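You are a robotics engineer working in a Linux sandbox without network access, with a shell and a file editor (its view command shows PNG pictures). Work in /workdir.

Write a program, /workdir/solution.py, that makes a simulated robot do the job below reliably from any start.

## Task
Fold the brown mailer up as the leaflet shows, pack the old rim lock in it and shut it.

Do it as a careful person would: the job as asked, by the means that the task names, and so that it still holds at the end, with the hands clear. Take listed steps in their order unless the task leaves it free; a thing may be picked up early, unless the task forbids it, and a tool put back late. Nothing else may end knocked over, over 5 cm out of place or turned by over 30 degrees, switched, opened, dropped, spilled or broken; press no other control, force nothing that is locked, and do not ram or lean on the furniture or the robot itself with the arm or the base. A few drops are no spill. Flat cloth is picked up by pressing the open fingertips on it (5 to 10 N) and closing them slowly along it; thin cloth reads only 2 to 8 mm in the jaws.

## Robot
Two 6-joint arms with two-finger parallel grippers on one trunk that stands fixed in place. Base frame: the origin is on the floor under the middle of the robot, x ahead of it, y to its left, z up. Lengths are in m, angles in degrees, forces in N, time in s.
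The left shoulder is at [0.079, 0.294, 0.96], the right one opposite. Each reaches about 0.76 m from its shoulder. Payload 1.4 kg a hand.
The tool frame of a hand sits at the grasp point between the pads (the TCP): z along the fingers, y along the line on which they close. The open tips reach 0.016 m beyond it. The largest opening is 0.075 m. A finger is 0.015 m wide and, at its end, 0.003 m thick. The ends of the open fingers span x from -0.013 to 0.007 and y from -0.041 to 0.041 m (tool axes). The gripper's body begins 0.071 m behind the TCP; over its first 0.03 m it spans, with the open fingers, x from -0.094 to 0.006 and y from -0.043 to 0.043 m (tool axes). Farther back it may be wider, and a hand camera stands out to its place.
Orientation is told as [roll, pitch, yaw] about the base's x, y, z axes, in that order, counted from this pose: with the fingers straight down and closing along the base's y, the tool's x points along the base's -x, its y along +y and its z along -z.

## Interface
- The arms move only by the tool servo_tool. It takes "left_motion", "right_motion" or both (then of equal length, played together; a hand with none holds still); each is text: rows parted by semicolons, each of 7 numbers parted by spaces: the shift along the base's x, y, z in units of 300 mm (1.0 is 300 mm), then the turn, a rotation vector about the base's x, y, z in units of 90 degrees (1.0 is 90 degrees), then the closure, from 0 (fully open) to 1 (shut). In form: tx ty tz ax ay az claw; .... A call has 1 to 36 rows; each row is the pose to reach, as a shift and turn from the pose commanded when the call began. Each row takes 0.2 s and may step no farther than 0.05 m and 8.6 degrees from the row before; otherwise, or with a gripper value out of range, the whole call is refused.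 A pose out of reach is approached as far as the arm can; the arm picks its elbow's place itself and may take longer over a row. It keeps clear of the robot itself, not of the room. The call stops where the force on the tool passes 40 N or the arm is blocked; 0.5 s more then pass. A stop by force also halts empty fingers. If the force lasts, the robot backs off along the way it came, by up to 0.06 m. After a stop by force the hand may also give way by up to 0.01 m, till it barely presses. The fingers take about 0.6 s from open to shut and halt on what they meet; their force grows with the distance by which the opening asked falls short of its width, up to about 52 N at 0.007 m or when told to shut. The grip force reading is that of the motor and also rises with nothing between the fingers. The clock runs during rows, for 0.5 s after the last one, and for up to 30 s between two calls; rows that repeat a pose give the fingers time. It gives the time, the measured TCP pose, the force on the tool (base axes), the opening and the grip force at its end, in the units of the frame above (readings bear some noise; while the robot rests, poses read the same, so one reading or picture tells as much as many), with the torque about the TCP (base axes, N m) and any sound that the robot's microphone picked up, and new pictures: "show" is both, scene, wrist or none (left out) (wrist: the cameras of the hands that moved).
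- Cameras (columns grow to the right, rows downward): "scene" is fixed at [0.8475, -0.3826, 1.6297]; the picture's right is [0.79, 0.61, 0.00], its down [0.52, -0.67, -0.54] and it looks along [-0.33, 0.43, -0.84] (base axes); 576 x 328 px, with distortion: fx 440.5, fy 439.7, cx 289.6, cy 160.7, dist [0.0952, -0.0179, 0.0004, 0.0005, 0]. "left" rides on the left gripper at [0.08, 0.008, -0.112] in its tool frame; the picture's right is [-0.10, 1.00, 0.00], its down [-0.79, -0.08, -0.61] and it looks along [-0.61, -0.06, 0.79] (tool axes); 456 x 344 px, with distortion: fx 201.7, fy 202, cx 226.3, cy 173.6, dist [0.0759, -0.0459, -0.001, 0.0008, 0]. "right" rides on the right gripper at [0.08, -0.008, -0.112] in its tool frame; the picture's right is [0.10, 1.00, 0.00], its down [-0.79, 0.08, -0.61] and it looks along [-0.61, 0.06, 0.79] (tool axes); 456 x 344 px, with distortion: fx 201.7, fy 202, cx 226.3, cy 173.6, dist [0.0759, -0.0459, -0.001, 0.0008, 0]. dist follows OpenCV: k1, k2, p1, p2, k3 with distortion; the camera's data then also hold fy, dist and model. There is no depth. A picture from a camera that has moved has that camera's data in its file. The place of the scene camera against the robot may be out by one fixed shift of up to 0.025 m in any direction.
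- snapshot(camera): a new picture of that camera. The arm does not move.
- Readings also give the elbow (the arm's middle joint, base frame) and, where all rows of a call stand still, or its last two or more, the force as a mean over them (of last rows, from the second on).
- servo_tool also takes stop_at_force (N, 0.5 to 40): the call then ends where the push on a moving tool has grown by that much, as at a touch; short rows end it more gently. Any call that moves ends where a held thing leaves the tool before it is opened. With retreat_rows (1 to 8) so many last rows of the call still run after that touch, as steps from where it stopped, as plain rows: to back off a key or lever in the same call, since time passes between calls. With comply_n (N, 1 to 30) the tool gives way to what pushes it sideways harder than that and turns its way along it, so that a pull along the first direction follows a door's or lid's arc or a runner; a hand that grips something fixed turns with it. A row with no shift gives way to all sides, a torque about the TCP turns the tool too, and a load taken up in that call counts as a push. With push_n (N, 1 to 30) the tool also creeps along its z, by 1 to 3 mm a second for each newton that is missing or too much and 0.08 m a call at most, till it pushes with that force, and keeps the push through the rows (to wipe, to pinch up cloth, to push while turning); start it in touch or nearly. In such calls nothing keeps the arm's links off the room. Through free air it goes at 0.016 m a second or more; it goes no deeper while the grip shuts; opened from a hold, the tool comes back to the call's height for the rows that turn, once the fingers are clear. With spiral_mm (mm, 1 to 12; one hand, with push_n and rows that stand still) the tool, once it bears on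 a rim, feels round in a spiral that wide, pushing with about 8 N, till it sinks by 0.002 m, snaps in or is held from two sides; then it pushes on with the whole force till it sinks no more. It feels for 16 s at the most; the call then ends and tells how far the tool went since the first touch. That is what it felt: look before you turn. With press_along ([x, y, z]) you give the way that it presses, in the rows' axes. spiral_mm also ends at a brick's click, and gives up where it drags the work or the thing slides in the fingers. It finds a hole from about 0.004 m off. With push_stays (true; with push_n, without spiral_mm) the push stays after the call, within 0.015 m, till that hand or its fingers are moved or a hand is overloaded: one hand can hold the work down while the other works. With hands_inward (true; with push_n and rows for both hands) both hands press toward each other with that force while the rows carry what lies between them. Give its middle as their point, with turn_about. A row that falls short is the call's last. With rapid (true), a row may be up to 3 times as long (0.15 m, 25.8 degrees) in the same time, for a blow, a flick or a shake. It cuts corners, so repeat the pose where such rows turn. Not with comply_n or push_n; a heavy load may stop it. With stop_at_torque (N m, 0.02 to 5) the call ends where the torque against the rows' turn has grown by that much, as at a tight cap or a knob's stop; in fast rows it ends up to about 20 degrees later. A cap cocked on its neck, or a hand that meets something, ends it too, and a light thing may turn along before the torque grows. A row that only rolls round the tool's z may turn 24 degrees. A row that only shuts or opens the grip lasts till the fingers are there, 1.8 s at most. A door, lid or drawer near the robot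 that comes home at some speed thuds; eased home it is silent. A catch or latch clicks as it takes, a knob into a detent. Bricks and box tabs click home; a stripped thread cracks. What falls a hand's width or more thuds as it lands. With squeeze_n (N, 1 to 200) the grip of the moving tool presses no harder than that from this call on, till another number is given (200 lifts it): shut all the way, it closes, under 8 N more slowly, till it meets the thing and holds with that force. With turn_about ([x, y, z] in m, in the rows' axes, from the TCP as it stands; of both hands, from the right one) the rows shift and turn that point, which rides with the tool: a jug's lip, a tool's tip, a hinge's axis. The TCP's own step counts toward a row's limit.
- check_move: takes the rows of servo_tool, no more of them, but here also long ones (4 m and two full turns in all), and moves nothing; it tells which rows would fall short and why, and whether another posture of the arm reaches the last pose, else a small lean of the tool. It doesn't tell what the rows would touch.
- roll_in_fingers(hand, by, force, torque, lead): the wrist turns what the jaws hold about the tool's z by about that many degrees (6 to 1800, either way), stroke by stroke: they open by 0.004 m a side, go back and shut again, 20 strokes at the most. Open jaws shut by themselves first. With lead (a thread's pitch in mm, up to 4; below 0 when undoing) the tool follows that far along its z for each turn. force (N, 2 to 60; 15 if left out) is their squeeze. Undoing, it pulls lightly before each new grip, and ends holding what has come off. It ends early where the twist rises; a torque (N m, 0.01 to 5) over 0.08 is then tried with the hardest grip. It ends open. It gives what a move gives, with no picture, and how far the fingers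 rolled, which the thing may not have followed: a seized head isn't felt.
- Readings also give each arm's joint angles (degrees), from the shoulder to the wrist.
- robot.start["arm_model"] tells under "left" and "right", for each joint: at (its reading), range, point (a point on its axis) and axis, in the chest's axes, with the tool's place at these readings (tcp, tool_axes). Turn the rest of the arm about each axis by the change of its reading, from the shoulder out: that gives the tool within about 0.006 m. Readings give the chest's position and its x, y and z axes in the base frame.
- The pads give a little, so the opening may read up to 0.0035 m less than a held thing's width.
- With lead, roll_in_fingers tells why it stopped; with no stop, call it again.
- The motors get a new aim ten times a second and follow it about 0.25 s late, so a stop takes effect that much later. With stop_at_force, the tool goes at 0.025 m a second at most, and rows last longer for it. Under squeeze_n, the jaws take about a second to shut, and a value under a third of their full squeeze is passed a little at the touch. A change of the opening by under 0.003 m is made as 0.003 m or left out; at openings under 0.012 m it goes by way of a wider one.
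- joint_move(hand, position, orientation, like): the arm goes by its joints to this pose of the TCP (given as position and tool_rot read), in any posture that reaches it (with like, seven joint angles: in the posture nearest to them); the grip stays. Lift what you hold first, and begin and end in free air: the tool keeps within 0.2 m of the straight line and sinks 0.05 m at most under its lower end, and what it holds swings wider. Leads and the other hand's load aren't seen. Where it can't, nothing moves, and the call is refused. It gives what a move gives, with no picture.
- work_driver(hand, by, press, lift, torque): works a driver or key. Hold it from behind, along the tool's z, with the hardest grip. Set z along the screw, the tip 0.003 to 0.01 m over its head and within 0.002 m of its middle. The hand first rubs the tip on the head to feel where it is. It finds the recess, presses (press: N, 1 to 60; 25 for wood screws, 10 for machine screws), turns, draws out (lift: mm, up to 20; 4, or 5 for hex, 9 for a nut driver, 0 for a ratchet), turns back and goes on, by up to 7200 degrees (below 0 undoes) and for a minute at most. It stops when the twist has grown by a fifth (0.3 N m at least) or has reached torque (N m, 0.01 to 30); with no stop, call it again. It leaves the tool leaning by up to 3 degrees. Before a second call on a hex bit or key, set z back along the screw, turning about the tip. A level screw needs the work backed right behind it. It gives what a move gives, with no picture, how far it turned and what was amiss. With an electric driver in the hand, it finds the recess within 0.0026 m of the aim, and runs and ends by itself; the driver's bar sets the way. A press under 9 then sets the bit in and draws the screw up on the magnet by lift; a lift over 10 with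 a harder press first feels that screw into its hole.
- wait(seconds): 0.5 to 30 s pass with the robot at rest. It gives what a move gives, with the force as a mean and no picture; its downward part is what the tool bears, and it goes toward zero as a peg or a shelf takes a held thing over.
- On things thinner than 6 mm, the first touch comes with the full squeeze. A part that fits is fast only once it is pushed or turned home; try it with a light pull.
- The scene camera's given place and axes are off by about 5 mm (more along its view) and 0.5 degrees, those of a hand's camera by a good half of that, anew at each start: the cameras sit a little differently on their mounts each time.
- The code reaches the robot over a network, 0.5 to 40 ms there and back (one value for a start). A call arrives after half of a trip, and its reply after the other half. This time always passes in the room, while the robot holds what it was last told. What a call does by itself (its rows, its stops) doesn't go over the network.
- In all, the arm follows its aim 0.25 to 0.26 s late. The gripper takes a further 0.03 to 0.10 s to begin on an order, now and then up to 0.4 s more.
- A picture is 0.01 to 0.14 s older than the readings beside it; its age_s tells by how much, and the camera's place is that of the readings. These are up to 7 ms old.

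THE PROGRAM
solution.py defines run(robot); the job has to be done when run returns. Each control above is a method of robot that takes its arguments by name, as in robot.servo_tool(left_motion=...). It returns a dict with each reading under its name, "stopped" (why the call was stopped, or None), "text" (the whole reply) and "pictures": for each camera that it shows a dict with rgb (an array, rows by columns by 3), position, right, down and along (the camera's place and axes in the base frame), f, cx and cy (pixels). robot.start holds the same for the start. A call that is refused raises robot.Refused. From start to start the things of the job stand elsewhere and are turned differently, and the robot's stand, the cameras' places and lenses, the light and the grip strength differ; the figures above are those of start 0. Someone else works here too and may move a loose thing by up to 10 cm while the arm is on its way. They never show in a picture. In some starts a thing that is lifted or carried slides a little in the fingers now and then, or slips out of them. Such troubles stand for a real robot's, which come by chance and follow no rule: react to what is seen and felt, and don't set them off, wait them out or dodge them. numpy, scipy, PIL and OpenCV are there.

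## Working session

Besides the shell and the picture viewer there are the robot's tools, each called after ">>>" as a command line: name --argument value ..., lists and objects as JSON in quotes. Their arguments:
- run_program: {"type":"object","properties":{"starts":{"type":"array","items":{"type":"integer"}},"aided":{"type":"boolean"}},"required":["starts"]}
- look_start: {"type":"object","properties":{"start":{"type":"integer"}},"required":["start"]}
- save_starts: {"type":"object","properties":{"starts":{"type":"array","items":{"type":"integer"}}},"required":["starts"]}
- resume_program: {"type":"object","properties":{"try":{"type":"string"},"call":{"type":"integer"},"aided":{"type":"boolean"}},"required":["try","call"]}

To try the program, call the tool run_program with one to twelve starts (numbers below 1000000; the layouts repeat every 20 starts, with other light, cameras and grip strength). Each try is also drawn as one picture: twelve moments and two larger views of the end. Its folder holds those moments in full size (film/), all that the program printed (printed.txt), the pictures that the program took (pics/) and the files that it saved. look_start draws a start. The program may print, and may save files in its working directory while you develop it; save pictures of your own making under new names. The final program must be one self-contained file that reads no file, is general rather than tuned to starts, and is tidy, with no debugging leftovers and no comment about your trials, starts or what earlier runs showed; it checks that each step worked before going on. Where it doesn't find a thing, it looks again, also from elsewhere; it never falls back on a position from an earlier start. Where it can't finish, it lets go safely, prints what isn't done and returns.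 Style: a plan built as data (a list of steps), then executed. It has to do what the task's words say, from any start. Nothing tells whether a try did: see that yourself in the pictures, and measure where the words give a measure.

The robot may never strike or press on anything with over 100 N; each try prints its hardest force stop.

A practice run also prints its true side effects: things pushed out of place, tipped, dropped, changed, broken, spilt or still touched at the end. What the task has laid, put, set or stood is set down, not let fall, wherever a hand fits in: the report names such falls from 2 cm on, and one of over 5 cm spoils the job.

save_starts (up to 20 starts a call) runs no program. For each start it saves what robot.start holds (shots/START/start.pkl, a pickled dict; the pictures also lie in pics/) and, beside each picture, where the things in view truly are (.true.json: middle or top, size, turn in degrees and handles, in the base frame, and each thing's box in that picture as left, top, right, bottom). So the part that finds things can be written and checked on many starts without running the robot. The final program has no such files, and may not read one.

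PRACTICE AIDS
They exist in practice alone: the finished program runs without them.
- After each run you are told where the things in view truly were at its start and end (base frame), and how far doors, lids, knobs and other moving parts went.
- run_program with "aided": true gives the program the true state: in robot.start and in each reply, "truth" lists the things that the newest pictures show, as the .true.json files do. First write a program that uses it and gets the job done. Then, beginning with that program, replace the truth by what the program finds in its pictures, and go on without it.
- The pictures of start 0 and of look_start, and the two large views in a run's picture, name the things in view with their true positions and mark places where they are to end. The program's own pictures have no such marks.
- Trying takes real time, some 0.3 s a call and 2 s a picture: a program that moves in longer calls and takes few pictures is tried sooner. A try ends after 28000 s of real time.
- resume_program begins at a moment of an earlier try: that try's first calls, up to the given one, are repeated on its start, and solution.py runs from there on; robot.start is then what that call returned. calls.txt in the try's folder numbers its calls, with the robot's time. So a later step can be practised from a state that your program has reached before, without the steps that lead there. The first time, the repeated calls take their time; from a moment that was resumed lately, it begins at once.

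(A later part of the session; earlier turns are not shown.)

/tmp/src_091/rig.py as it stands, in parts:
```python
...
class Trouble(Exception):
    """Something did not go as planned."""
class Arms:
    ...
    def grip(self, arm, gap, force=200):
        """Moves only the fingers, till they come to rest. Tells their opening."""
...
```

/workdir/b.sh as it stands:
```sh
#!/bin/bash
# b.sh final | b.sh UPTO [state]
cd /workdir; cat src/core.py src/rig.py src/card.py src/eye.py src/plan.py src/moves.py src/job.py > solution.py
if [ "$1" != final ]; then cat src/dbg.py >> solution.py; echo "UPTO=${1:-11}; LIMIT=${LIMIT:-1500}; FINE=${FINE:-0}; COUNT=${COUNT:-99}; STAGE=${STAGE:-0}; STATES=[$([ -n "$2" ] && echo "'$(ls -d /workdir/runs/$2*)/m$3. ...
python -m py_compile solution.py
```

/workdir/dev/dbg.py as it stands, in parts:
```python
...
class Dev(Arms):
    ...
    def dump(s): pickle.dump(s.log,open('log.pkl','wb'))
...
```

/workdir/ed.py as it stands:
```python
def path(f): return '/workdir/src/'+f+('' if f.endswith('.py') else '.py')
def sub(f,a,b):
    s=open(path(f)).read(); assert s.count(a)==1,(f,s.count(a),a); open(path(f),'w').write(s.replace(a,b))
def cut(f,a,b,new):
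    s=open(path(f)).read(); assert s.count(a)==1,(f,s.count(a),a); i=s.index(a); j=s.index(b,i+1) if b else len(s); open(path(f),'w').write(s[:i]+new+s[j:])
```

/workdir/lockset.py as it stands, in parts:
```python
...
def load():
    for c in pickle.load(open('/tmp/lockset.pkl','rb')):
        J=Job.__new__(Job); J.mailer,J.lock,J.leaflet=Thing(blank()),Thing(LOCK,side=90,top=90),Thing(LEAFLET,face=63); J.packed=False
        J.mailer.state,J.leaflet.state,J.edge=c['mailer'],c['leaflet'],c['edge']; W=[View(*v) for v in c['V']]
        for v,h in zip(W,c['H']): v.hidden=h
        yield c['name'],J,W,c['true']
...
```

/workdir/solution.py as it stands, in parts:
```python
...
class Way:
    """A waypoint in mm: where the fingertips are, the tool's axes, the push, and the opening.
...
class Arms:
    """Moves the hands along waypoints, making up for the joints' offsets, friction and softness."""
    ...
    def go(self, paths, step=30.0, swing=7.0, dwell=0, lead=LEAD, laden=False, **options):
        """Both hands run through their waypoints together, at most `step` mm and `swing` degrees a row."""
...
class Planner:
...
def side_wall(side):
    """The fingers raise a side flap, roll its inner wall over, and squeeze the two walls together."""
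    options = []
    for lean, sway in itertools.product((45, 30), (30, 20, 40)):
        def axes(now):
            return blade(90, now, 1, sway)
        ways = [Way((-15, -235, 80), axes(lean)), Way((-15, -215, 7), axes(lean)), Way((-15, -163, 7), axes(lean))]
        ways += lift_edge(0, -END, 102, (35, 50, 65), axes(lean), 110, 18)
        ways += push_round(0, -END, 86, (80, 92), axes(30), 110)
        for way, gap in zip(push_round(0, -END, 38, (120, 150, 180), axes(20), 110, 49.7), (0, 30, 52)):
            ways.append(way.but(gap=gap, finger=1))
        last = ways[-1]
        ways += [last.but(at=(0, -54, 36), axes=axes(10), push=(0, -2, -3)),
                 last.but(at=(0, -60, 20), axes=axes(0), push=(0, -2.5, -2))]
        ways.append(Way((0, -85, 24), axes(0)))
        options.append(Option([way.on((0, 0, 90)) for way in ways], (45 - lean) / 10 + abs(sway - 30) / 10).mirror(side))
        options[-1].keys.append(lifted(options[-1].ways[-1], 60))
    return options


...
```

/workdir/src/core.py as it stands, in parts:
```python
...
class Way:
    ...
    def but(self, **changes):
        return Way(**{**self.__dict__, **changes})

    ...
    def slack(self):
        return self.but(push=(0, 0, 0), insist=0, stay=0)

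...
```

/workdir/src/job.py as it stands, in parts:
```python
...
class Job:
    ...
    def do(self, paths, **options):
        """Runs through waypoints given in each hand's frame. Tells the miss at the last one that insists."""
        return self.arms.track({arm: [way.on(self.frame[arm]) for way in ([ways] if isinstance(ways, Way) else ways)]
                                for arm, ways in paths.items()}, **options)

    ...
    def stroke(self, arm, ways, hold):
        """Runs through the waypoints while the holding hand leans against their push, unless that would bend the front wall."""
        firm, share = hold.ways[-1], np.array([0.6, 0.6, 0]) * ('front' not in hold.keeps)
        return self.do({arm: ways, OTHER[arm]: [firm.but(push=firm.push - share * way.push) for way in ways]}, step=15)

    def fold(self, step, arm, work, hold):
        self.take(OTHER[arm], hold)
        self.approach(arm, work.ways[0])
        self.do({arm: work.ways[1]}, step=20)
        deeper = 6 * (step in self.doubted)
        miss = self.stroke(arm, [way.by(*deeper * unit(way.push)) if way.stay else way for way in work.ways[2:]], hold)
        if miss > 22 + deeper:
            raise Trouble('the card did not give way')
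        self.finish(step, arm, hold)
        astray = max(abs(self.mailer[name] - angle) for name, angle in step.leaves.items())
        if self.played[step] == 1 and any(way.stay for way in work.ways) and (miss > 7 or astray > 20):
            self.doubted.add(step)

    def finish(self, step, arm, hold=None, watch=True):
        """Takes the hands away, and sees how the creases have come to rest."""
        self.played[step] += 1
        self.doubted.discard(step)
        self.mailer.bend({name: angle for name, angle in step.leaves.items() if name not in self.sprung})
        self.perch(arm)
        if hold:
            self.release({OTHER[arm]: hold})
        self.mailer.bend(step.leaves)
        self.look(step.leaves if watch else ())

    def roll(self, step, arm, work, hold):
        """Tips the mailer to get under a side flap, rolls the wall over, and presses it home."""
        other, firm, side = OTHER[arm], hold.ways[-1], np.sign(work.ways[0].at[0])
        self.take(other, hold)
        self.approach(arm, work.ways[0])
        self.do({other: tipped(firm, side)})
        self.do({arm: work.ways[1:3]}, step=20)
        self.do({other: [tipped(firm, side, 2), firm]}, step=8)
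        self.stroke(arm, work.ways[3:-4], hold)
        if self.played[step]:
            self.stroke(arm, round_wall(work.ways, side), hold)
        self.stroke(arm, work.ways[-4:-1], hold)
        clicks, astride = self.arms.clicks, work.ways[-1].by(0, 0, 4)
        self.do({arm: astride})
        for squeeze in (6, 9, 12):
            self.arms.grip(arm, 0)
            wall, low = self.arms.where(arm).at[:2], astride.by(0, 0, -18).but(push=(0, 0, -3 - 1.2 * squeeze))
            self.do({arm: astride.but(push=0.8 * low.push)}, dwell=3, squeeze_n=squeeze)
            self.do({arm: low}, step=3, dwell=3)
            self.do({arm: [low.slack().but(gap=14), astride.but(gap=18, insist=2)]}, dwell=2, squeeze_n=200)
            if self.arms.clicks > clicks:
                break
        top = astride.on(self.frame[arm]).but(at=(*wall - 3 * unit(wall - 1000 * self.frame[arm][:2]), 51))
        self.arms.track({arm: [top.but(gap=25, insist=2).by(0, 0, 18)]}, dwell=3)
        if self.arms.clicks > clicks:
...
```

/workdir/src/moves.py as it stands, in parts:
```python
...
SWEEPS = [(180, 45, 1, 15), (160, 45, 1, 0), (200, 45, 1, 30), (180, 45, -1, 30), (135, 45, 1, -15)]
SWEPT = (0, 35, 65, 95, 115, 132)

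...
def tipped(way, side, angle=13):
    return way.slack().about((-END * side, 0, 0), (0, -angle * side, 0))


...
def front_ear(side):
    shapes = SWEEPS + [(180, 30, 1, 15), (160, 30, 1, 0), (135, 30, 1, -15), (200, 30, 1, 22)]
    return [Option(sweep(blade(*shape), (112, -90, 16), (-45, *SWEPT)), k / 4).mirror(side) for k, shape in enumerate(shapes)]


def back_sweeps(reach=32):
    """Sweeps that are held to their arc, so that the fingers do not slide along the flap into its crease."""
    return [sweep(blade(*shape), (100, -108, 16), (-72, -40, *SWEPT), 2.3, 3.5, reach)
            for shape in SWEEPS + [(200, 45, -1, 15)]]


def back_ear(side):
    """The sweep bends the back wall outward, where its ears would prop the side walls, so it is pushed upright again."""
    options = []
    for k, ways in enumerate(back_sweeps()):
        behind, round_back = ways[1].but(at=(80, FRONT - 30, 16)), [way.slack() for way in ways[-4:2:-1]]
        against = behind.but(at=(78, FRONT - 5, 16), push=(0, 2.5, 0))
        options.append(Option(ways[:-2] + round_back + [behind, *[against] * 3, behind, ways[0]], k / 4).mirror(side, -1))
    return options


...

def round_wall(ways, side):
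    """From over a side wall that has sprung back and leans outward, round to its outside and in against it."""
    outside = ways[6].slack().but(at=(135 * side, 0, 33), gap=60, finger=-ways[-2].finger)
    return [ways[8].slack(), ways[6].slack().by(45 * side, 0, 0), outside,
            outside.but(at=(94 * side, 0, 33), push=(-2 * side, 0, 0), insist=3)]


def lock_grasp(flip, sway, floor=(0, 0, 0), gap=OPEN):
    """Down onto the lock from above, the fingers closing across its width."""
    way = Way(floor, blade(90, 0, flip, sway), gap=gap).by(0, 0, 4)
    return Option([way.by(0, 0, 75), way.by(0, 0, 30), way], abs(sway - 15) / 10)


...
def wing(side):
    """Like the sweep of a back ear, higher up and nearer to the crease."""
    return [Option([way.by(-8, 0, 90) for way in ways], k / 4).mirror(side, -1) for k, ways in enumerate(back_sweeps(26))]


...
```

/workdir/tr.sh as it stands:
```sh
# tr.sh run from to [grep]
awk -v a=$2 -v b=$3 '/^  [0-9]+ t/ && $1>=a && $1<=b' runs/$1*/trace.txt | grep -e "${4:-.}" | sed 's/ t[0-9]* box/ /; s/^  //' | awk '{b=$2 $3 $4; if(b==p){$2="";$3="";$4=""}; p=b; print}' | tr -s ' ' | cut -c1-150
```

```bash
cd /workdir; cat > a_.py <<'E'
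from ed import *
sub('job',"""        self.played[step] += 1
        self.doubted.discard(step)
""","")
sub('job',"""            raise Trouble('the card did not give way')
        self.finish(step, arm, hold)
""","""            raise Trouble('the card did not give way')
        self.played[step] += 1
        self.doubted.discard(step)
        self.finish(step, arm, hold)
""")
cut('job',"        self.do({other: tipped(firm, side)})","        clicks, astride =","""        ways = second_roll(work.ways, side) if self.played[step] else work.ways
        self.played[step] += 1
        self.do({other: tipped(firm, side)})
        self.do({arm: ways[1:3]}, step=20)
        self.do({other: [tipped(firm, side, 2), firm]}, step=8)
        self.stroke(arm, ways[3:-1], hold)
""")
sub('job',"""            self.arms.grip(arm, 0)
            wall, low""","""            if self.arms.grip(arm, 0) < 5.5:
                raise Trouble('the side wall is not between the fingers')
            wall, low""")
cut('moves','def round_wall(','def lock_grasp(','''def second_roll(ways, side):
    """A side flap that has been bent is raised by its outer wall, and the fingers come round to take it from outside."""
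    def at(like, u, z, inward=0, upward=0, **changes):
        return like.slack().but(at=(u * side, 0, z), push=(-inward * side, 0, upward), **changes)
    wide = ways[6].but(gap=60, finger=-ways[-2].finger)
    under = [at(ways[2], 132, 6), at(ways[2], 122, 20, 3, 4, insist=4), at(ways[2], 110, 32, 4, 2.5, insist=4),
             at(ways[6], 92, 38, 5, insist=4), at(ways[6], 88, 60, 2)]
    around = [ways[8].slack(), at(ways[6], 150, 85), at(wide, 145, 20), at(wide, 115, 28, 2, 1), at(wide, 94, 33, 3, insist=3)]
    return ways[:2] + under + ways[7:10] + around + ways[-4:]


''')
sub('moves',"SWEPT = (0, 35, 65, 95, 115, 132)","SWEPT = (0, 35, 65, 95, 115)")
sub('moves',"(-45, *SWEPT))","(-45, *SWEPT, 138))")
sub('moves',"def back_sweeps(reach=32):","def back_sweeps(last, reach=32):")
sub('moves',"(-72, -40, *SWEPT)","(-72, -40, *SWEPT, last)")
sub('moves',"enumerate(back_sweeps())","enumerate(back_sweeps(137))")
sub('moves',"back_sweeps(26)","back_sweeps(132, 26)")
E
python a_.py; python - <<'E'
import pickle
f='/workdir/runs/092_start72/m629.pkl'; d=pickle.load(open(f,'rb')); print(d['played'],d['stage'],d['dislike'])
E
STAGE=5 FINE=1 LIMIT=2600 COUNT=2 ./b.sh 5 092_start72 629; head -3 runs/092_start72/calls.txt | cut -c1-150; sed -n 628,631p runs/092_start72/calls.txt | cut -c1-150
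```

```text
{4: 2, 8: 1, 5: 1, 6: 1, 7: 1, 9: 1, 10: 1} 5 {(4, 18): 8, (5, 3): 4, (6, 3): 4, (7, 0): 4, (8, 0): 4, (9, 0): 4, (10, 0): 4}
1 0.1 s snapshot
2 0.1 s snapshot
3 0.2 s snapshot
628 1005.7 s snapshot
629 1005.8 s snapshot
630 1008.6 s snapshot
631 1008.7 s snapshot
```

>>> resume_program --try "092_start72" --call 629 --aided true

```text
start 72: the program ran to its end; ended at 1084 s after 69 calls; force stops 0; side effects: none; picture: runs/093_start72/film.png
truly, at the start (base frame, m): brown mailer middle [0.264, 0.129, 0.741], turned -11.0 degrees; old rim lock middle [0.513, -0.032, 0.75], turned -102.0 degrees; brown mailer inside top [0.264, 0.133, 0.743], turned -11.0 degrees; brown mailer lid middle [0.29, 0.272, 0.741], turned to -0.0 degrees (shut 90.0, open 0.0); brown mailer back wall middle [0.277, 0.202, 0.741], turned to -0.0 degrees (shut 90.0, open 0.0); brown mailer right lid wing middle [0.383, 0.256, 0.741], turned to 0.0 degrees (shut 90.0, open 0.0); brown mailer tuck flap middle [0.303, 0.339, 0.741], turned to -0.0 degrees (shut 90.0, open 0.0); brown mailer right back ear middle [0.381, 0.181, 0.741], turned to 0.0 degrees (shut 90.0, open 0.0); brown mailer left lid wing middle [0.198, 0.291, 0.741], turned to 0.0 degrees (shut 90.0, open 0.0); brown mailer left back ear middle [0.173, 0.22, 0.741], turned to 0.0 degrees (shut 90.0, open 0.0); brown mailer right outer wall middle [0.374, 0.109, 0.741], turned to -0.0 degrees (shut 90.0, open 0.0); mailer leaflet middle [0.506, 0.391, 0.873], turned -33.0 degrees; brown mailer right wall top middle [0.401, 0.104, 0.741], turned to 0.0 degrees (shut 90.0, open 0.0); brown mailer left outer wall middle [0.153, 0.15, 0.741], turned to -0.0 degrees (shut 90.0, open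 0.0); brown mailer right inner wall middle [0.427, 0.099, 0.741], turned to 0.0 degrees (shut 90.0, open 0.0); brown mailer left wall top middle [0.126, 0.155, 0.741], turned to -0.0 degrees (shut 90.0, open 0.0)
truly, at the end (base frame, m): brown mailer middle [0.524, -0.09, 0.741], turned -85.0 degrees; old rim lock middle [0.66, -0.041, 0.75], turned -167.0 degrees; brown mailer inside top [0.528, -0.09, 0.743], turned -85.0 degrees; brown mailer left lid wing middle [0.582, 0.009, 0.836], turned to 0.1 degrees (shut 90.0, open 0.0); brown mailer left wall top middle [0.517, -0.005, 0.789], turned to 92.5 degrees (shut 90.0, open 0.0); brown mailer tuck flap middle [0.613, -0.083, 0.899], turned to -1.3 degrees (shut 90.0, open 0.0); brown mailer left outer wall middle [0.516, -0.002, 0.766], turned to 89.4 degrees (shut 90.0, open 0.0); brown mailer left inner wall middle [0.517, -0.009, 0.766], turned to 86.6 degrees (shut 90.0, open 0.0); brown mailer lid middle [0.59, -0.084, 0.835], turned to -19.0 degrees (shut 90.0, open 0.0); brown mailer front wall middle [0.475, -0.094, 0.765], turned to 90.5 degrees (shut 90.0, open 0.0); brown mailer back wall middle [0.574, -0.086, 0.766], turned to 89.4 degrees (shut 90.0, open 0.0); brown mailer right lid wing middle [0.599, -0.178, 0.835], turned to -1.3 degrees (shut 90.0, open 0.0); brown mailer right wall top middle [0.531, -0.175, 0.79], turned to 87.1 degrees (shut 90.0, open 0.0); brown mailer right inner wall middle [0.531, -0.171, 0.767], turned to 92.0 degrees (shut 90.0, open 0.0); brown mailer right outer wall middle [0.532, -0.178, 0.766], turned to 89.4 degrees (shut 90.0, open 0.0); mailer leaflet middle [0.506, 0.391, 0.873], turned -33.0 degrees
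truly, parts that move: brown mailer lid turns from 90 (shut) to 0 (open) degrees: -0 at the start, -39 to 3.9 on the way, -19 at the end; brown mailer back wall turns from 90 (shut) to 0 (open) degrees: -0 at the start, -0 to 159.1 on the way, 89.4 at the end; brown mailer right lid wing turns from 90 (shut) to 0 (open) degrees: 0 at the start, -5.1 to 0.3 on the way, -1.3 at the end; brown mailer tuck flap turns from 90 (shut) to 0 (open) degrees: -0 at the start, -1.6 to 1.9 on the way, -1.3 at the end; brown mailer right back ear turns from 90 (shut) to 0 (open) degrees: 0 at the start, -73.7 to 139.9 on the way, 89.4 at the end; brown mailer left lid wing turns from 90 (shut) to 0 (open) degrees: 0 at the start, 0 to 0.1 on the way, 0.1 at the end; brown mailer left back ear turns from 90 (shut) to 0 (open) degrees: 0 at the start, -73.7 to 150.1 on the way, 89.4 at the end; brown mailer right outer wall turns from 90 (shut) to 0 (open) degrees: -0 at the start, -0 to 90.5 on the way, 89.4 at the end
```

```bash
cd /workdir; bash tr.sh 093_start72 640 700 | cut -c1-130
```

```text
643 (517 -91 -84) |l(-53 -66 21) e(0 -1 -4) w2 tilt=13
644 |r(210 -19 6) e(0 -2 -1) w0
645 |r(130 -3 6) e(3 0 0) w0
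646 (521 -93 -84) |l(-51 -68 19) e(1 1 2) w2 ro=10 ri=2 tilt=2
647 (517 -88 -84) |l(-51 -70 8) e(-5 -4 -7) w2 tilt=0
648 (518 -86 -83) |r(120 -5 27) e(-2 2 7) w0 |l(-50 -70 8) e(-6 -3 -7) w2 ro=34
649 |r(120 -5 27) e(-2 2 7) w0
650 |r(120 -5 27) e(-2 2 7) w0
651 |r(120 -5 27) e(-2 2 7) w0
652 |r(120 -5 26) e(-1 2 6) w0
653 |r(104 -6 34) e(-6 1 2) w0 |l(-50 -70 8) e(-6 -3 -7) w2 rbe=85 ro=56
654 |r(104 -6 34) e(-5 1 2) w0
655 |r(104 -6 34) e(-5 1 2) w0
656 |r(105 -7 34) e(-4 1 2) w0
657 (518 -87 -84) |r(105 -7 33) e(-4 -2 1) w0 
658 |r(88 -10 34) e(-3 -5 -4) w0 |l(-50 -70 8) e(-6 -3 -7) w2 rbe=88 ro=80
659 |r(88 -10 33) e(-3 -5 -5) w0
660 |r(88 -10 34) e(-3 -5 -4) w0
661 |r(88 -10 34) e(-3 -5 -4) w0
662 |r(88 -10 36) e(-2 -4 -2) w0
663 |r(85 -9 54) e(-1 -3 -6) w0 |l(-50 -70 8) e(-6 -3 -7) w2 ro=86
664 |r(85 -7 86) e(-3 -2 -2) w0 |l(-50 -70 8) e(-6 -3 -7) w2 ro=70
665 |r(61 -9 82) e(-10 -3 -3) w0 |l(-50 -70 8) e(-6 -3 -7) w2 ro=81
666 |r(49 -11 69) e(-6 -5 -3) w30 |l(-50 -70 8) e(-6 -3 -7) w2 ro=74 ri=9
667 |r(70 -9 82) e(-1 -3 -3) w0 |l(-50 -70 8) e(-6 -3 -7) w2 ri=5
668 |r(149 -5 84) e(0 -1 -1) w0 |l(-50 -70 8) e(-6 -3 -7) w2 rbe=84 ro=44 ri=2
669 |r(147 -2 27) e(4 2 7) w60 |l(-50 -70 8) e(-6 -3 -7) w2 rbe=86 ro=62 ri=4
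670 |r(110 -2 33) e(-4 3 5) w60 |l(-50 -70 8) e(-6 -3 -7) w2 rbe=90 ro=90
671 |r(81 -5 37) e(-12 0 4) w60 |l(-50 -70 8) e(-6 -3 -7) w2 ri=7
672 |r(81 -5 36) e(-11 0 3) w60
673 |r(85 -5 36) e(-8 0 3) w60 ro=88
674 |r(87 -5 35) e(-6 0 2) w60
675 |r(87 -5 35) e(-5 0 2) w60
676 |r(48 -7 52) e(-1 -1 -2) w52 |l(-50 -70 8) e(-6 -3 -7) w2 rbe=88 ro=74 ri=12
677 |r(50 -7 44) e(-3 -1 8) w52 |l(-50 -70 7) e(-6 -3 -8) w2 ri=43
678 |r(54 -7 29) e(-5 -1 9) w52 |l(-50 -70 7) e(-6 -3 -8) w2 ro=84 ri=92
679 |r(80 -6 25) e(-4 -1 -3) w8 ro=90 ri=112
680 |r(80 -6 25) e(-4 -1 -3) w8
681 |r(80 -7 24) e(-3 -2 -4) w9
682 |r(80 -7 6) e(-3 -2 -4) w9 ri=96
683 |r(82 -8 26) e(-1 -2 -2) w19
684 |r(82 -5 30) e(-1 1 2) w19
685 |r(77 -8 67) e(1 -1 -2) w25
686 |r(76 -4 67) e(0 2 1) w0
687 |r(77 -6 54) e(0 0 3) w0
688 |r(77 -8 51) e(1 -1 0) w0 ri=92
689 |r(77 -6 53) e(1 0 2) w0
690 |r(77 -8 90) e(0 -2 -1) w0
691 |r(142 -139 270) e(1 -1 0) w75
692 (518 -89 -84) |l(-50 -68 10) e(2 2 3) w2 
693 (524 -90 -85) |l(-49 -77 9) e(3 0 2) w75 
694 |l(-46 -74 88) e(1 0 -2) w75
695 |l(-103 -26 172) e(-1 -1 -4) w75
```

```bash
cd /workdir; python - <<'E'
import pickle
f='/workdir/runs/091_start72/m577.pkl'; d=pickle.load(open(f,'rb')); d['played']={9:1}; d['stage']=5; pickle.dump(d,open(f,'wb'))
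E
STAGE=5 FINE=1 LIMIT=2600 COUNT=1 ./b.sh 5 091_start72 577
```

```text
(no output)
```

>>> resume_program --try "091_start72" --call 577 --aided true

```text
start 72: the program ran to its end; ended at 961 s after 28 calls; force stops 1, the hardest at 40 N; side effects: none; picture: runs/094_start72/film.png
truly, at the start (base frame, m): brown mailer middle [0.264, 0.129, 0.741], turned -11.0 degrees; old rim lock middle [0.513, -0.032, 0.75], turned -102.0 degrees; brown mailer inside top [0.264, 0.133, 0.743], turned -11.0 degrees; brown mailer lid middle [0.29, 0.272, 0.741], turned to -0.0 degrees (shut 90.0, open 0.0); brown mailer back wall middle [0.277, 0.202, 0.741], turned to -0.0 degrees (shut 90.0, open 0.0); brown mailer right lid wing middle [0.383, 0.256, 0.741], turned to 0.0 degrees (shut 90.0, open 0.0); brown mailer tuck flap middle [0.303, 0.339, 0.741], turned to -0.0 degrees (shut 90.0, open 0.0); brown mailer right back ear middle [0.381, 0.181, 0.741], turned to 0.0 degrees (shut 90.0, open 0.0); brown mailer left lid wing middle [0.198, 0.291, 0.741], turned to 0.0 degrees (shut 90.0, open 0.0); brown mailer left back ear middle [0.173, 0.22, 0.741], turned to 0.0 degrees (shut 90.0, open 0.0); brown mailer right outer wall middle [0.374, 0.109, 0.741], turned to -0.0 degrees (shut 90.0, open 0.0); mailer leaflet middle [0.506, 0.391, 0.873], turned -33.0 degrees; brown mailer right wall top middle [0.401, 0.104, 0.741], turned to 0.0 degrees (shut 90.0, open 0.0); brown mailer left outer wall middle [0.153, 0.15, 0.741], turned to -0.0 degrees (shut 90.0, open 0.0); brown mailer right inner wall middle [0.427, 0.099, 0.741], turned to 0.0 degrees (shut 90.0, open 0.0); brown mailer left wall top middle [0.126, 0.155, 0.741],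 turned to -0.0 degrees (shut 90.0, open 0.0)
truly, at the end (base frame, m): brown mailer middle [0.541, -0.122, 0.741], turned -84.0 degrees; old rim lock middle [0.66, -0.041, 0.75], turned -167.0 degrees; brown mailer inside top [0.545, -0.122, 0.743], turned -84.0 degrees; brown mailer left front ear middle [0.485, -0.037, 0.772], turned to 73.8 degrees (shut 90.0, open 0.0); brown mailer left lid wing middle [0.61, -0.021, 0.834], turned to 0.1 degrees (shut 90.0, open 0.0); brown mailer left inner wall middle [0.525, 0.04, 0.758], turned to 4.0 degrees (shut 90.0, open 0.0); brown mailer left back ear middle [0.567, -0.035, 0.768], turned to 92.3 degrees (shut 90.0, open 0.0); brown mailer left wall top middle [0.528, 0.016, 0.746], turned to 19.0 degrees (shut 90.0, open 0.0); brown mailer left outer wall middle [0.53, -0.01, 0.743], turned to 4.0 degrees (shut 90.0, open 0.0); brown mailer front wall middle [0.477, -0.129, 0.76], turned to 50.6 degrees (shut 90.0, open 0.0); brown mailer lid middle [0.619, -0.115, 0.833], turned to -8.3 degrees (shut 90.0, open 0.0); brown mailer tuck flap middle [0.643, -0.112, 0.897], turned to 1.2 degrees (shut 90.0, open 0.0); brown mailer back wall middle [0.596, -0.117, 0.765], turned to 77.0 degrees (shut 90.0, open 0.0); brown mailer right front ear middle [0.503, -0.214, 0.772], turned to 82.9 degrees (shut 90.0, open 0.0); brown mailer right lid wing middle [0.629, -0.208, 0.834], turned to -1.4 degrees (shut 90.0, open 0.0); brown mailer right back ear middle [0.585, -0.21, 0.768], turned to 72.6 degrees (shut 90.0, open 0.0)
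truly, parts that move: brown mailer lid turns from 90 (shut) to 0 (open) degrees: -0 at the start, -20.5 to 3.8 on the way, -8.3 at the end; brown mailer back wall turns from 90 (shut) to 0 (open) degrees: -0 at the start, -0 to 146.7 on the way, 77 at the end; brown mailer right lid wing turns from 90 (shut) to 0 (open) degrees: 0 at the start, -2.8 to 0.3 on the way, -1.4 at the end; brown mailer tuck flap turns from 90 (shut) to 0 (open) degrees: -0 at the start, -0 to 1.9 on the way, 1.2 at the end; brown mailer right back ear turns from 90 (shut) to 0 (open) degrees: 0 at the start, -28.2 to 124.6 on the way, 72.6 at the end; brown mailer left lid wing turns from 90 (shut) to 0 (open) degrees: 0 at the start, 0 to 0.1 on the way, 0.1 at the end; brown mailer left back ear turns from 90 (shut) to 0 (open) degrees: 0 at the start, -28.2 to 156.3 on the way, 92.3 at the end; brown mailer right outer wall turns from 90 (shut) to 0 (open) degrees: -0 at the start, -0 to 10.9 on the way, 0.4 at the end
roll the left side wall over: stopped in row 5 (left hand): the force on the tool passed its limit at 40 N (the readings are from after the stop); the commanded pose is now the measured one
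```

```bash
cd /workdir; bash tr.sh 094_start72 585 700 | cut -c1-130;  bash tr.sh 091_start72 570 594 | cut -c1-130; ls runs/094_start72/looks runs/094_start72/film
```

```text
585 (529 -109 -87) |r(36 -49 15) e(-1 8 0) w2 
586 |r(37 -50 14) e(0 7 -1) w2
587 |l(-243 -27 76) e(0 -1 -4) w0 li=4
591 (527 -114 -86) |r(38 -49 26) e(2 6 2) w2 ro=11 tilt=12
592 (526 -114 -86) |l(-223 -14 9) e(1 1 2) w0 
593 (528 -115 -86) |l(-178 -1 13) e(-36 0 7) w0 
595 |l(-178 -3 12) e(0 -2 -1) w0
596 |l(-178 -3 12) e(0 -2 -1) w0
597 |l(-198 -20 28) e(-2 -3 -3) w0
598 |l(-198 -17 91) e(-1 0 -1) w0
600 |r(37 -48 27) e(0 0 0) w2
601 (541 -122 -84) |r(27 -63 26) e(0 -1 0) w27 fr=53 ro=0 tilt=1
602 |r(46 -64 48) e(-1 -1 -1) w27 fr=51
603 |r(47 -63 108) e(0 0 0) w27
604 |l(-107 -67 159) e(-1 0 0) w75
605 |r(120 -133 282) e(0 1 1) w75
570 (517 -104 -87) |l(-119 -73 218) e(0 0 -1) w75 
571 (519 -104 -87) |r(39 -49 17) e(-2 2 2) w2 
572 (529 -103 -84) |r(36 -59 18) e(-3 4 3) w75 fr=51 lfe=74
573 |r(41 -68 90) e(2 -1 0) w75
574 |r(178 -121 261) e(0 0 0) w75
581 |r(37 -57 90) e(0 2 0) w75
585 |r(36 -57 14) e(-1 -1 -1) w75
586 |r(36 -58 14) e(-1 -1 -1) w75
587 (527 -102 -83) |r(35 -49 15) e(-3 7 0) w2 fr=87 lfe=83
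588 |r(36 -50 14) e(-1 6 -1) w2
589 |l(-243 -19 78) e(0 0 -2) w0
593 |l(-92 -22 39) e(7 0 7) w62 |r(36 -50 14) e(-1 6 -1) w2 lfe=90 lo=90
594 |l(-94 -21 37) e(6 0 5) w62 lo=87
runs/094_start72/film:
00_450s.png
01_503s.png
02_531s.png
03_590s.png
04_624s.png
05_697s.png
06_736s.png
07_829s.png
08_873s.png
09_925s.png
10_929s.png
11_961s.png

runs/094_start72/looks:
0581.jpg
0590.jpg
```

```bash
cd /workdir; cat > a_.py <<'E'
from ed import *
sub('moves',"Way((-15, -215, 7), axes(lean)), Way((-15, -163, 7), axes(lean))]","Way((-15, -215, 20), axes(lean)), Way((-15, -163, 15), axes(lean))]")
sub('moves',"at(ways[2], 132, 6)","at(ways[2], 132, 14)")
E
python a_.py; STAGE=5 FINE=1 LIMIT=2600 COUNT=2 ./b.sh 5 091_start72 577; cat >> solution.py <<'E'
_g=Arms.grip; _n=[0]
def _grip(s,arm,gap,force=200):
    w=_g(s,arm,gap,force)
    if gap==0 and 6<w<16 and not _n[0]:
        _n[0]=1; s.go({arm:s.aim[arm]},dwell=30); return 2
    return w
Arms.grip=_grip
E
```

```text
(no output)
```

>>> resume_program --try "091_start72" --call 577 --aided true

```text
start 72: the program ran to its end; ended at 1051 s after 105 calls; force stops 0; side effects: none; picture: runs/095_start72/film.png
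truly, at the start (base frame, m): brown mailer middle [0.264, 0.129, 0.741], turned -11.0 degrees; old rim lock middle [0.513, -0.032, 0.75], turned -102.0 degrees; brown mailer inside top [0.264, 0.133, 0.743], turned -11.0 degrees; brown mailer lid middle [0.29, 0.272, 0.741], turned to -0.0 degrees (shut 90.0, open 0.0); brown mailer back wall middle [0.277, 0.202, 0.741], turned to -0.0 degrees (shut 90.0, open 0.0); brown mailer right lid wing middle [0.383, 0.256, 0.741], turned to 0.0 degrees (shut 90.0, open 0.0); brown mailer tuck flap middle [0.303, 0.339, 0.741], turned to -0.0 degrees (shut 90.0, open 0.0); brown mailer right back ear middle [0.381, 0.181, 0.741], turned to 0.0 degrees (shut 90.0, open 0.0); brown mailer left lid wing middle [0.198, 0.291, 0.741], turned to 0.0 degrees (shut 90.0, open 0.0); brown mailer left back ear middle [0.173, 0.22, 0.741], turned to 0.0 degrees (shut 90.0, open 0.0); brown mailer right outer wall middle [0.374, 0.109, 0.741], turned to -0.0 degrees (shut 90.0, open 0.0); mailer leaflet middle [0.506, 0.391, 0.873], turned -33.0 degrees; brown mailer right wall top middle [0.401, 0.104, 0.741], turned to 0.0 degrees (shut 90.0, open 0.0); brown mailer left outer wall middle [0.153, 0.15, 0.741], turned to -0.0 degrees (shut 90.0, open 0.0); brown mailer right inner wall middle [0.427, 0.099, 0.741], turned to 0.0 degrees (shut 90.0, open 0.0); brown mailer left wall top middle [0.126, 0.155, 0.741], turned to -0.0 degrees (shut 90.0, open 0.0)
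truly, at the end (base frame, m): brown mailer middle [0.541, -0.107, 0.741], turned -87.0 degrees; old rim lock middle [0.66, -0.041, 0.75], turned -167.0 degrees; brown mailer inside top [0.545, -0.107, 0.743], turned -87.0 degrees; brown mailer left inner wall middle [0.534, 0.023, 0.804], turned to 6.9 degrees (shut 90.0, open 0.0); brown mailer left lid wing middle [0.611, -0.009, 0.835], turned to 0.1 degrees (shut 90.0, open 0.0); brown mailer left wall top middle [0.535, 0.016, 0.778], turned to 24.2 degrees (shut 90.0, open 0.0); brown mailer tuck flap middle [0.638, -0.102, 0.898], turned to 1.2 degrees (shut 90.0, open 0.0); brown mailer left front ear middle [0.488, -0.019, 0.772], turned to 73.8 degrees (shut 90.0, open 0.0); brown mailer left outer wall middle [0.536, -0.002, 0.758], turned to 44.4 degrees (shut 90.0, open 0.0); brown mailer left back ear middle [0.57, -0.02, 0.768], turned to 89.5 degrees (shut 90.0, open 0.0); brown mailer lid middle [0.616, -0.103, 0.834], turned to -7.8 degrees (shut 90.0, open 0.0); brown mailer right front ear middle [0.498, -0.198, 0.772], turned to 79.5 degrees (shut 90.0, open 0.0); brown mailer right inner wall middle [0.546, -0.204, 0.795], turned to 72.3 degrees (shut 90.0, open 0.0); brown mailer front wall middle [0.477, -0.111, 0.76], turned to 50.6 degrees (shut 90.0, open 0.0); brown mailer right lid wing middle [0.621, -0.197, 0.835], turned to -1.3 degrees (shut 90.0, open 0.0); brown mailer right outer wall middle [0.547, -0.21, 0.761], turned to 51.8 degrees (shut 90.0, open 0.0)
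truly, parts that move: brown mailer lid turns from 90 (shut) to 0 (open) degrees: -0 at the start, -8 to -0 on the way, -7.8 at the end; brown mailer back wall turns from 90 (shut) to 0 (open) degrees: -0 at the start, -0 to 79.6 on the way, 78.7 at the end; brown mailer right lid wing turns from 90 (shut) to 0 (open) degrees: 0 at the start, -1.4 to 0 on the way, -1.3 at the end; brown mailer tuck flap turns from 90 (shut) to 0 (open) degrees: -0 at the start, -0 to 1.2 on the way, 1.2 at the end; brown mailer right back ear turns from 90 (shut) to 0 (open) degrees: 0 at the start, 0 to 93.5 on the way, 77.5 at the end; brown mailer left lid wing turns from 90 (shut) to 0 (open) degrees: 0 at the start, 0 to 0.1 on the way, 0.1 at the end; brown mailer left back ear turns from 90 (shut) to 0 (open) degrees: 0 at the start, 0 to 95.3 on the way, 89.5 at the end; brown mailer right outer wall turns from 90 (shut) to 0 (open) degrees: -0 at the start, -0 to 90.6 on the way, 51.8 at the end
roll the left side wall over: the side wall is not between the fingers
roll the left side wall over: the side wall is not between the fingers
```

```bash
cd /workdir; grep " > \|TROU" runs/095_start72/out.txt; bash tr.sh 095_start72 588 700 | cut -c1-130 | grep "="
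```

```text
 > roll the left side wall over: left m25 opt 0/13
TROUBLE 628 the side wall is not between the fingers
 > roll the right side wall over: right m25 opt 0/10
TROUBLE 672 the side wall is not between the fingers
591 (525 -113 -86) |r(39 -48 26) e(2 5 2) w2 ro=10 tilt=12
593 (526 -115 -86) |l(-143 0 15) e(-2 1 1) w0 lt=26 li=7
594 (527 -112 -87) |r(35 -49 19) e(0 6 2) w2 lo=16 lt=35 li=9 ro=2 tilt=2
595 (526 -113 -87) |r(36 -51 13) e(2 3 -2) w2 lt=37 tilt=0
596 (527 -115 -88) |l(-132 0 28) e(-1 6 8) w0 |r(36 -51 13) e(3 4 -2) w2 lo=25 lt=34
599 |l(-131 -3 28) e(1 6 8) w0 lfe=76
600 |l(-130 -3 28) e(1 6 8) w0 lo=27
601 (528 -116 -89) |l(-120 -2 41) e(1 6 9) w0 |r(36 -50 13) e(4 4 -2) w2 lfe=83 lo=48 lt=26 li=7
602 |l(-110 -6 43) e(10 2 11) w0 lfe=86 lo=61
603 |l(-111 -8 41) e(9 0 9) w0 lo=58
604 |l(-113 -9 38) e(7 -1 6) w0 lo=56
606 |l(-98 -11 35) e(5 -3 -3) w0 |r(36 -50 13) e(4 4 -2) w2 lo=73
612 |l(-98 -7 86) e(2 0 -1) w0 |r(36 -50 13) e(4 4 -2) w2 lt=29
613 |l(-73 -8 86) e(10 -1 1) w0 |r(36 -50 13) e(4 4 -2) w2 lfe=88 lo=81 lt=38 li=10
614 |l(-61 -7 74) e(7 -1 2) w30 |r(36 -50 13) e(4 4 -2) w2 lt=58 li=16
615 |l(-83 -6 84) e(0 1 -1) w0 |r(36 -50 13) e(4 4 -2) w2 lo=70 lt=52 li=12
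616 |l(-161 -11 83) e(-1 0 -2) w0 |r(36 -50 13) e(4 4 -2) w2 lfe=82 lo=42 lt=31 li=7
617 |l(-154 -3 31) e(2 7 11) w60 |r(36 -50 13) e(4 4 -2) w2 lfe=87 lo=73 lt=46
618 |l(-123 -1 39) e(3 8 11) w60 |r(36 -50 13) e(4 4 -2) w2 lfe=90 lo=90 lt=51 li=9
619 |l(-88 -3 46) e(16 5 13) w60 |r(36 -50 13) e(4 4 -2) w2 lt=54 li=12
621 |l(-93 -2 43) e(12 5 10) w60 lo=86 lt=58
622 |l(-95 -3 41) e(10 5 8) w60 lo=84 lt=62 li=15
624 |l(-58 -1 54) e(3 4 1) w52 |r(36 -50 13) e(4 4 -2) w2 lfe=86 lbe=95 lo=64 lt=54 li=61
625 |l(-67 6 43) e(-2 11 7) w52 |r(36 -50 13) e(4 4 -2) w2 lfe=84 lbe=78 lo=51 lt=58
626 (528 -116 -88) |l(-90 -3 11) e(-19 1 -9) w52 |r(35 -51 13) e(4 4 -2) w2 lfe=76 lbe=72 lo=26 lt=36 li=32
627 (529 -115 -88) |l(-89 -4 45) e(5 2 17) w2 ba=67 lfe=89 lbe=90 lo=88 lt=4 li=-2
630 |l(-88 -5 46) e(1 -1 2) w28 lfe=87 lo=73 lt=18 li=2
631 |l(-93 -20 65) e(-4 0 -5) w28 lo=65 lt=22 li=5
632 |l(-91 -19 127) e(-2 1 -4) w27 lfe=83 lo=48
634 (540 -112 -86) |r(34 -60 16) e(-2 4 3) w27 fr=53 lfe=74 tilt=4
635 (541 -113 -85) |r(48 -66 40) e(-1 0 0) w27 fr=50 tilt=0
648 (550 -113 -85) |l(-49 -67 14) e(4 3 -1) w2 fr=89 ba=73 lfe=84 lo=45
655 (550 -111 -85) |l(-53 -66 25) e(1 4 0) w2 tilt=13
658 (552 -112 -85) |l(-49 -68 25) e(3 5 8) w2 fr=83 lfe=79 ro=12 rt=6 ri=6 tilt=6
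659 (551 -107 -85) |l(-49 -69 9) e(-3 2 -6) w2 fr=90 lfe=85 ro=15 tilt=0
660 (552 -107 -85) |r(154 -5 29) e(3 -1 -1) w0 |l(-49 -70 10) e(-3 2 -5) w2 ro=20 rt=11 ri=10
661 |r(135 -2 52) e(2 2 2) w0 |l(-49 -70 9) e(-3 2 -6) w2 ro=38
662 |r(113 -2 64) e(2 2 0) w0 |l(-49 -70 9) e(-3 2 -6) w2 rfe=87 rbe=78 ro=61 rt=6 ri=4
663 |r(102 -7 82) e(-2 -3 -4) w0 |l(-49 -70 9) e(-3 2 -6) w2 rbe=83 ro=73
664 |r(84 -7 85) e(-3 -2 -3) w0 |l(-49 -70 9) e(-3 2 -6) w2 rfe=89 rbe=88 ro=86
665 |r(67 -8 82) e(-3 -3 -3) w0 |l(-49 -70 9) e(-3 2 -6) w2 rbe=90 ro=91 rt=15 ri=12
666 |r(51 -7 71) e(-4 -2 -1) w30 |l(-49 -70 9) e(-2 2 -6) w2 rbe=93 rt=46 ri=14
667 |r(46 -6 52) e(-2 -1 -2) w52 |l(-49 -70 9) e(-2 2 -6) w2 ro=88 rt=70 ri=28
668 |r(53 -6 35) e(2 -1 -1) w52 |l(-49 -70 9) e(-2 2 -6) w2 rbe=88 rt=66 ri=65
669 |r(58 -5 25) e(0 0 5) w52 |l(-49 -70 9) e(-2 2 -6) w2 rt=61 ri=87
670 (551 -108 -85) |r(79 -3 25) e(-2 0 -3) w8 ro=90 rt=59 ri=120
671 |r(79 -3 25) e(-3 0 -3) w8 ba=75
672 |r(79 -4 25) e(-3 0 -3) w8 ba=78
678 (552 -116 -84) |r(70 -3 27) e(-2 2 2) w33 fr=71 lfe=74 ro=88 rt=48 ri=98
679 (542 -123 -87) |r(65 -6 50) e(-1 0 -1) w33 fr=63 rfe=87 ro=85 rt=42 ri=89 tilt=4
680 (541 -107 -87) |r(82 -6 109) e(0 0 -2) w33 fr=51 rfe=80 rbe=78 ro=52 rt=34 ri=72 tilt=0
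```

```bash
cd /workdir; cat > a_.py <<'E'
from ed import *
sub('moves',"    return ways[:2] + under + ways[7:10] + around + ways[-4:]\n","    narrow = [way.but(gap=gap) for way, gap in zip(ways[-4:], (46, 40, 34, 0))]\n    return ways[:2] + under + ways[7:10] + around + narrow\n")
E
python a_.py; cat kall.sh; FINE=0 LIMIT=2600 ./b.sh 11; tail -1 solution.py
```

```text
export OMP_NUM_THREADS=1 OPENBLAS_NUM_THREADS=1; python kin.py 0 1 2 3 4 5 6 7 8 9 > /tmp/k0.txt 2>&1 & python kin.py 10 11 12 13 14 15 16 17 18 19 > /tmp/k1.txt 2>&1; wait; cat /tmp/k0.txt /tmp/k1.txt | sed 's/calls.*//'
UPTO=11; LIMIT=2600; FINE=0; COUNT=99; STAGE=0; STATES=[]
```

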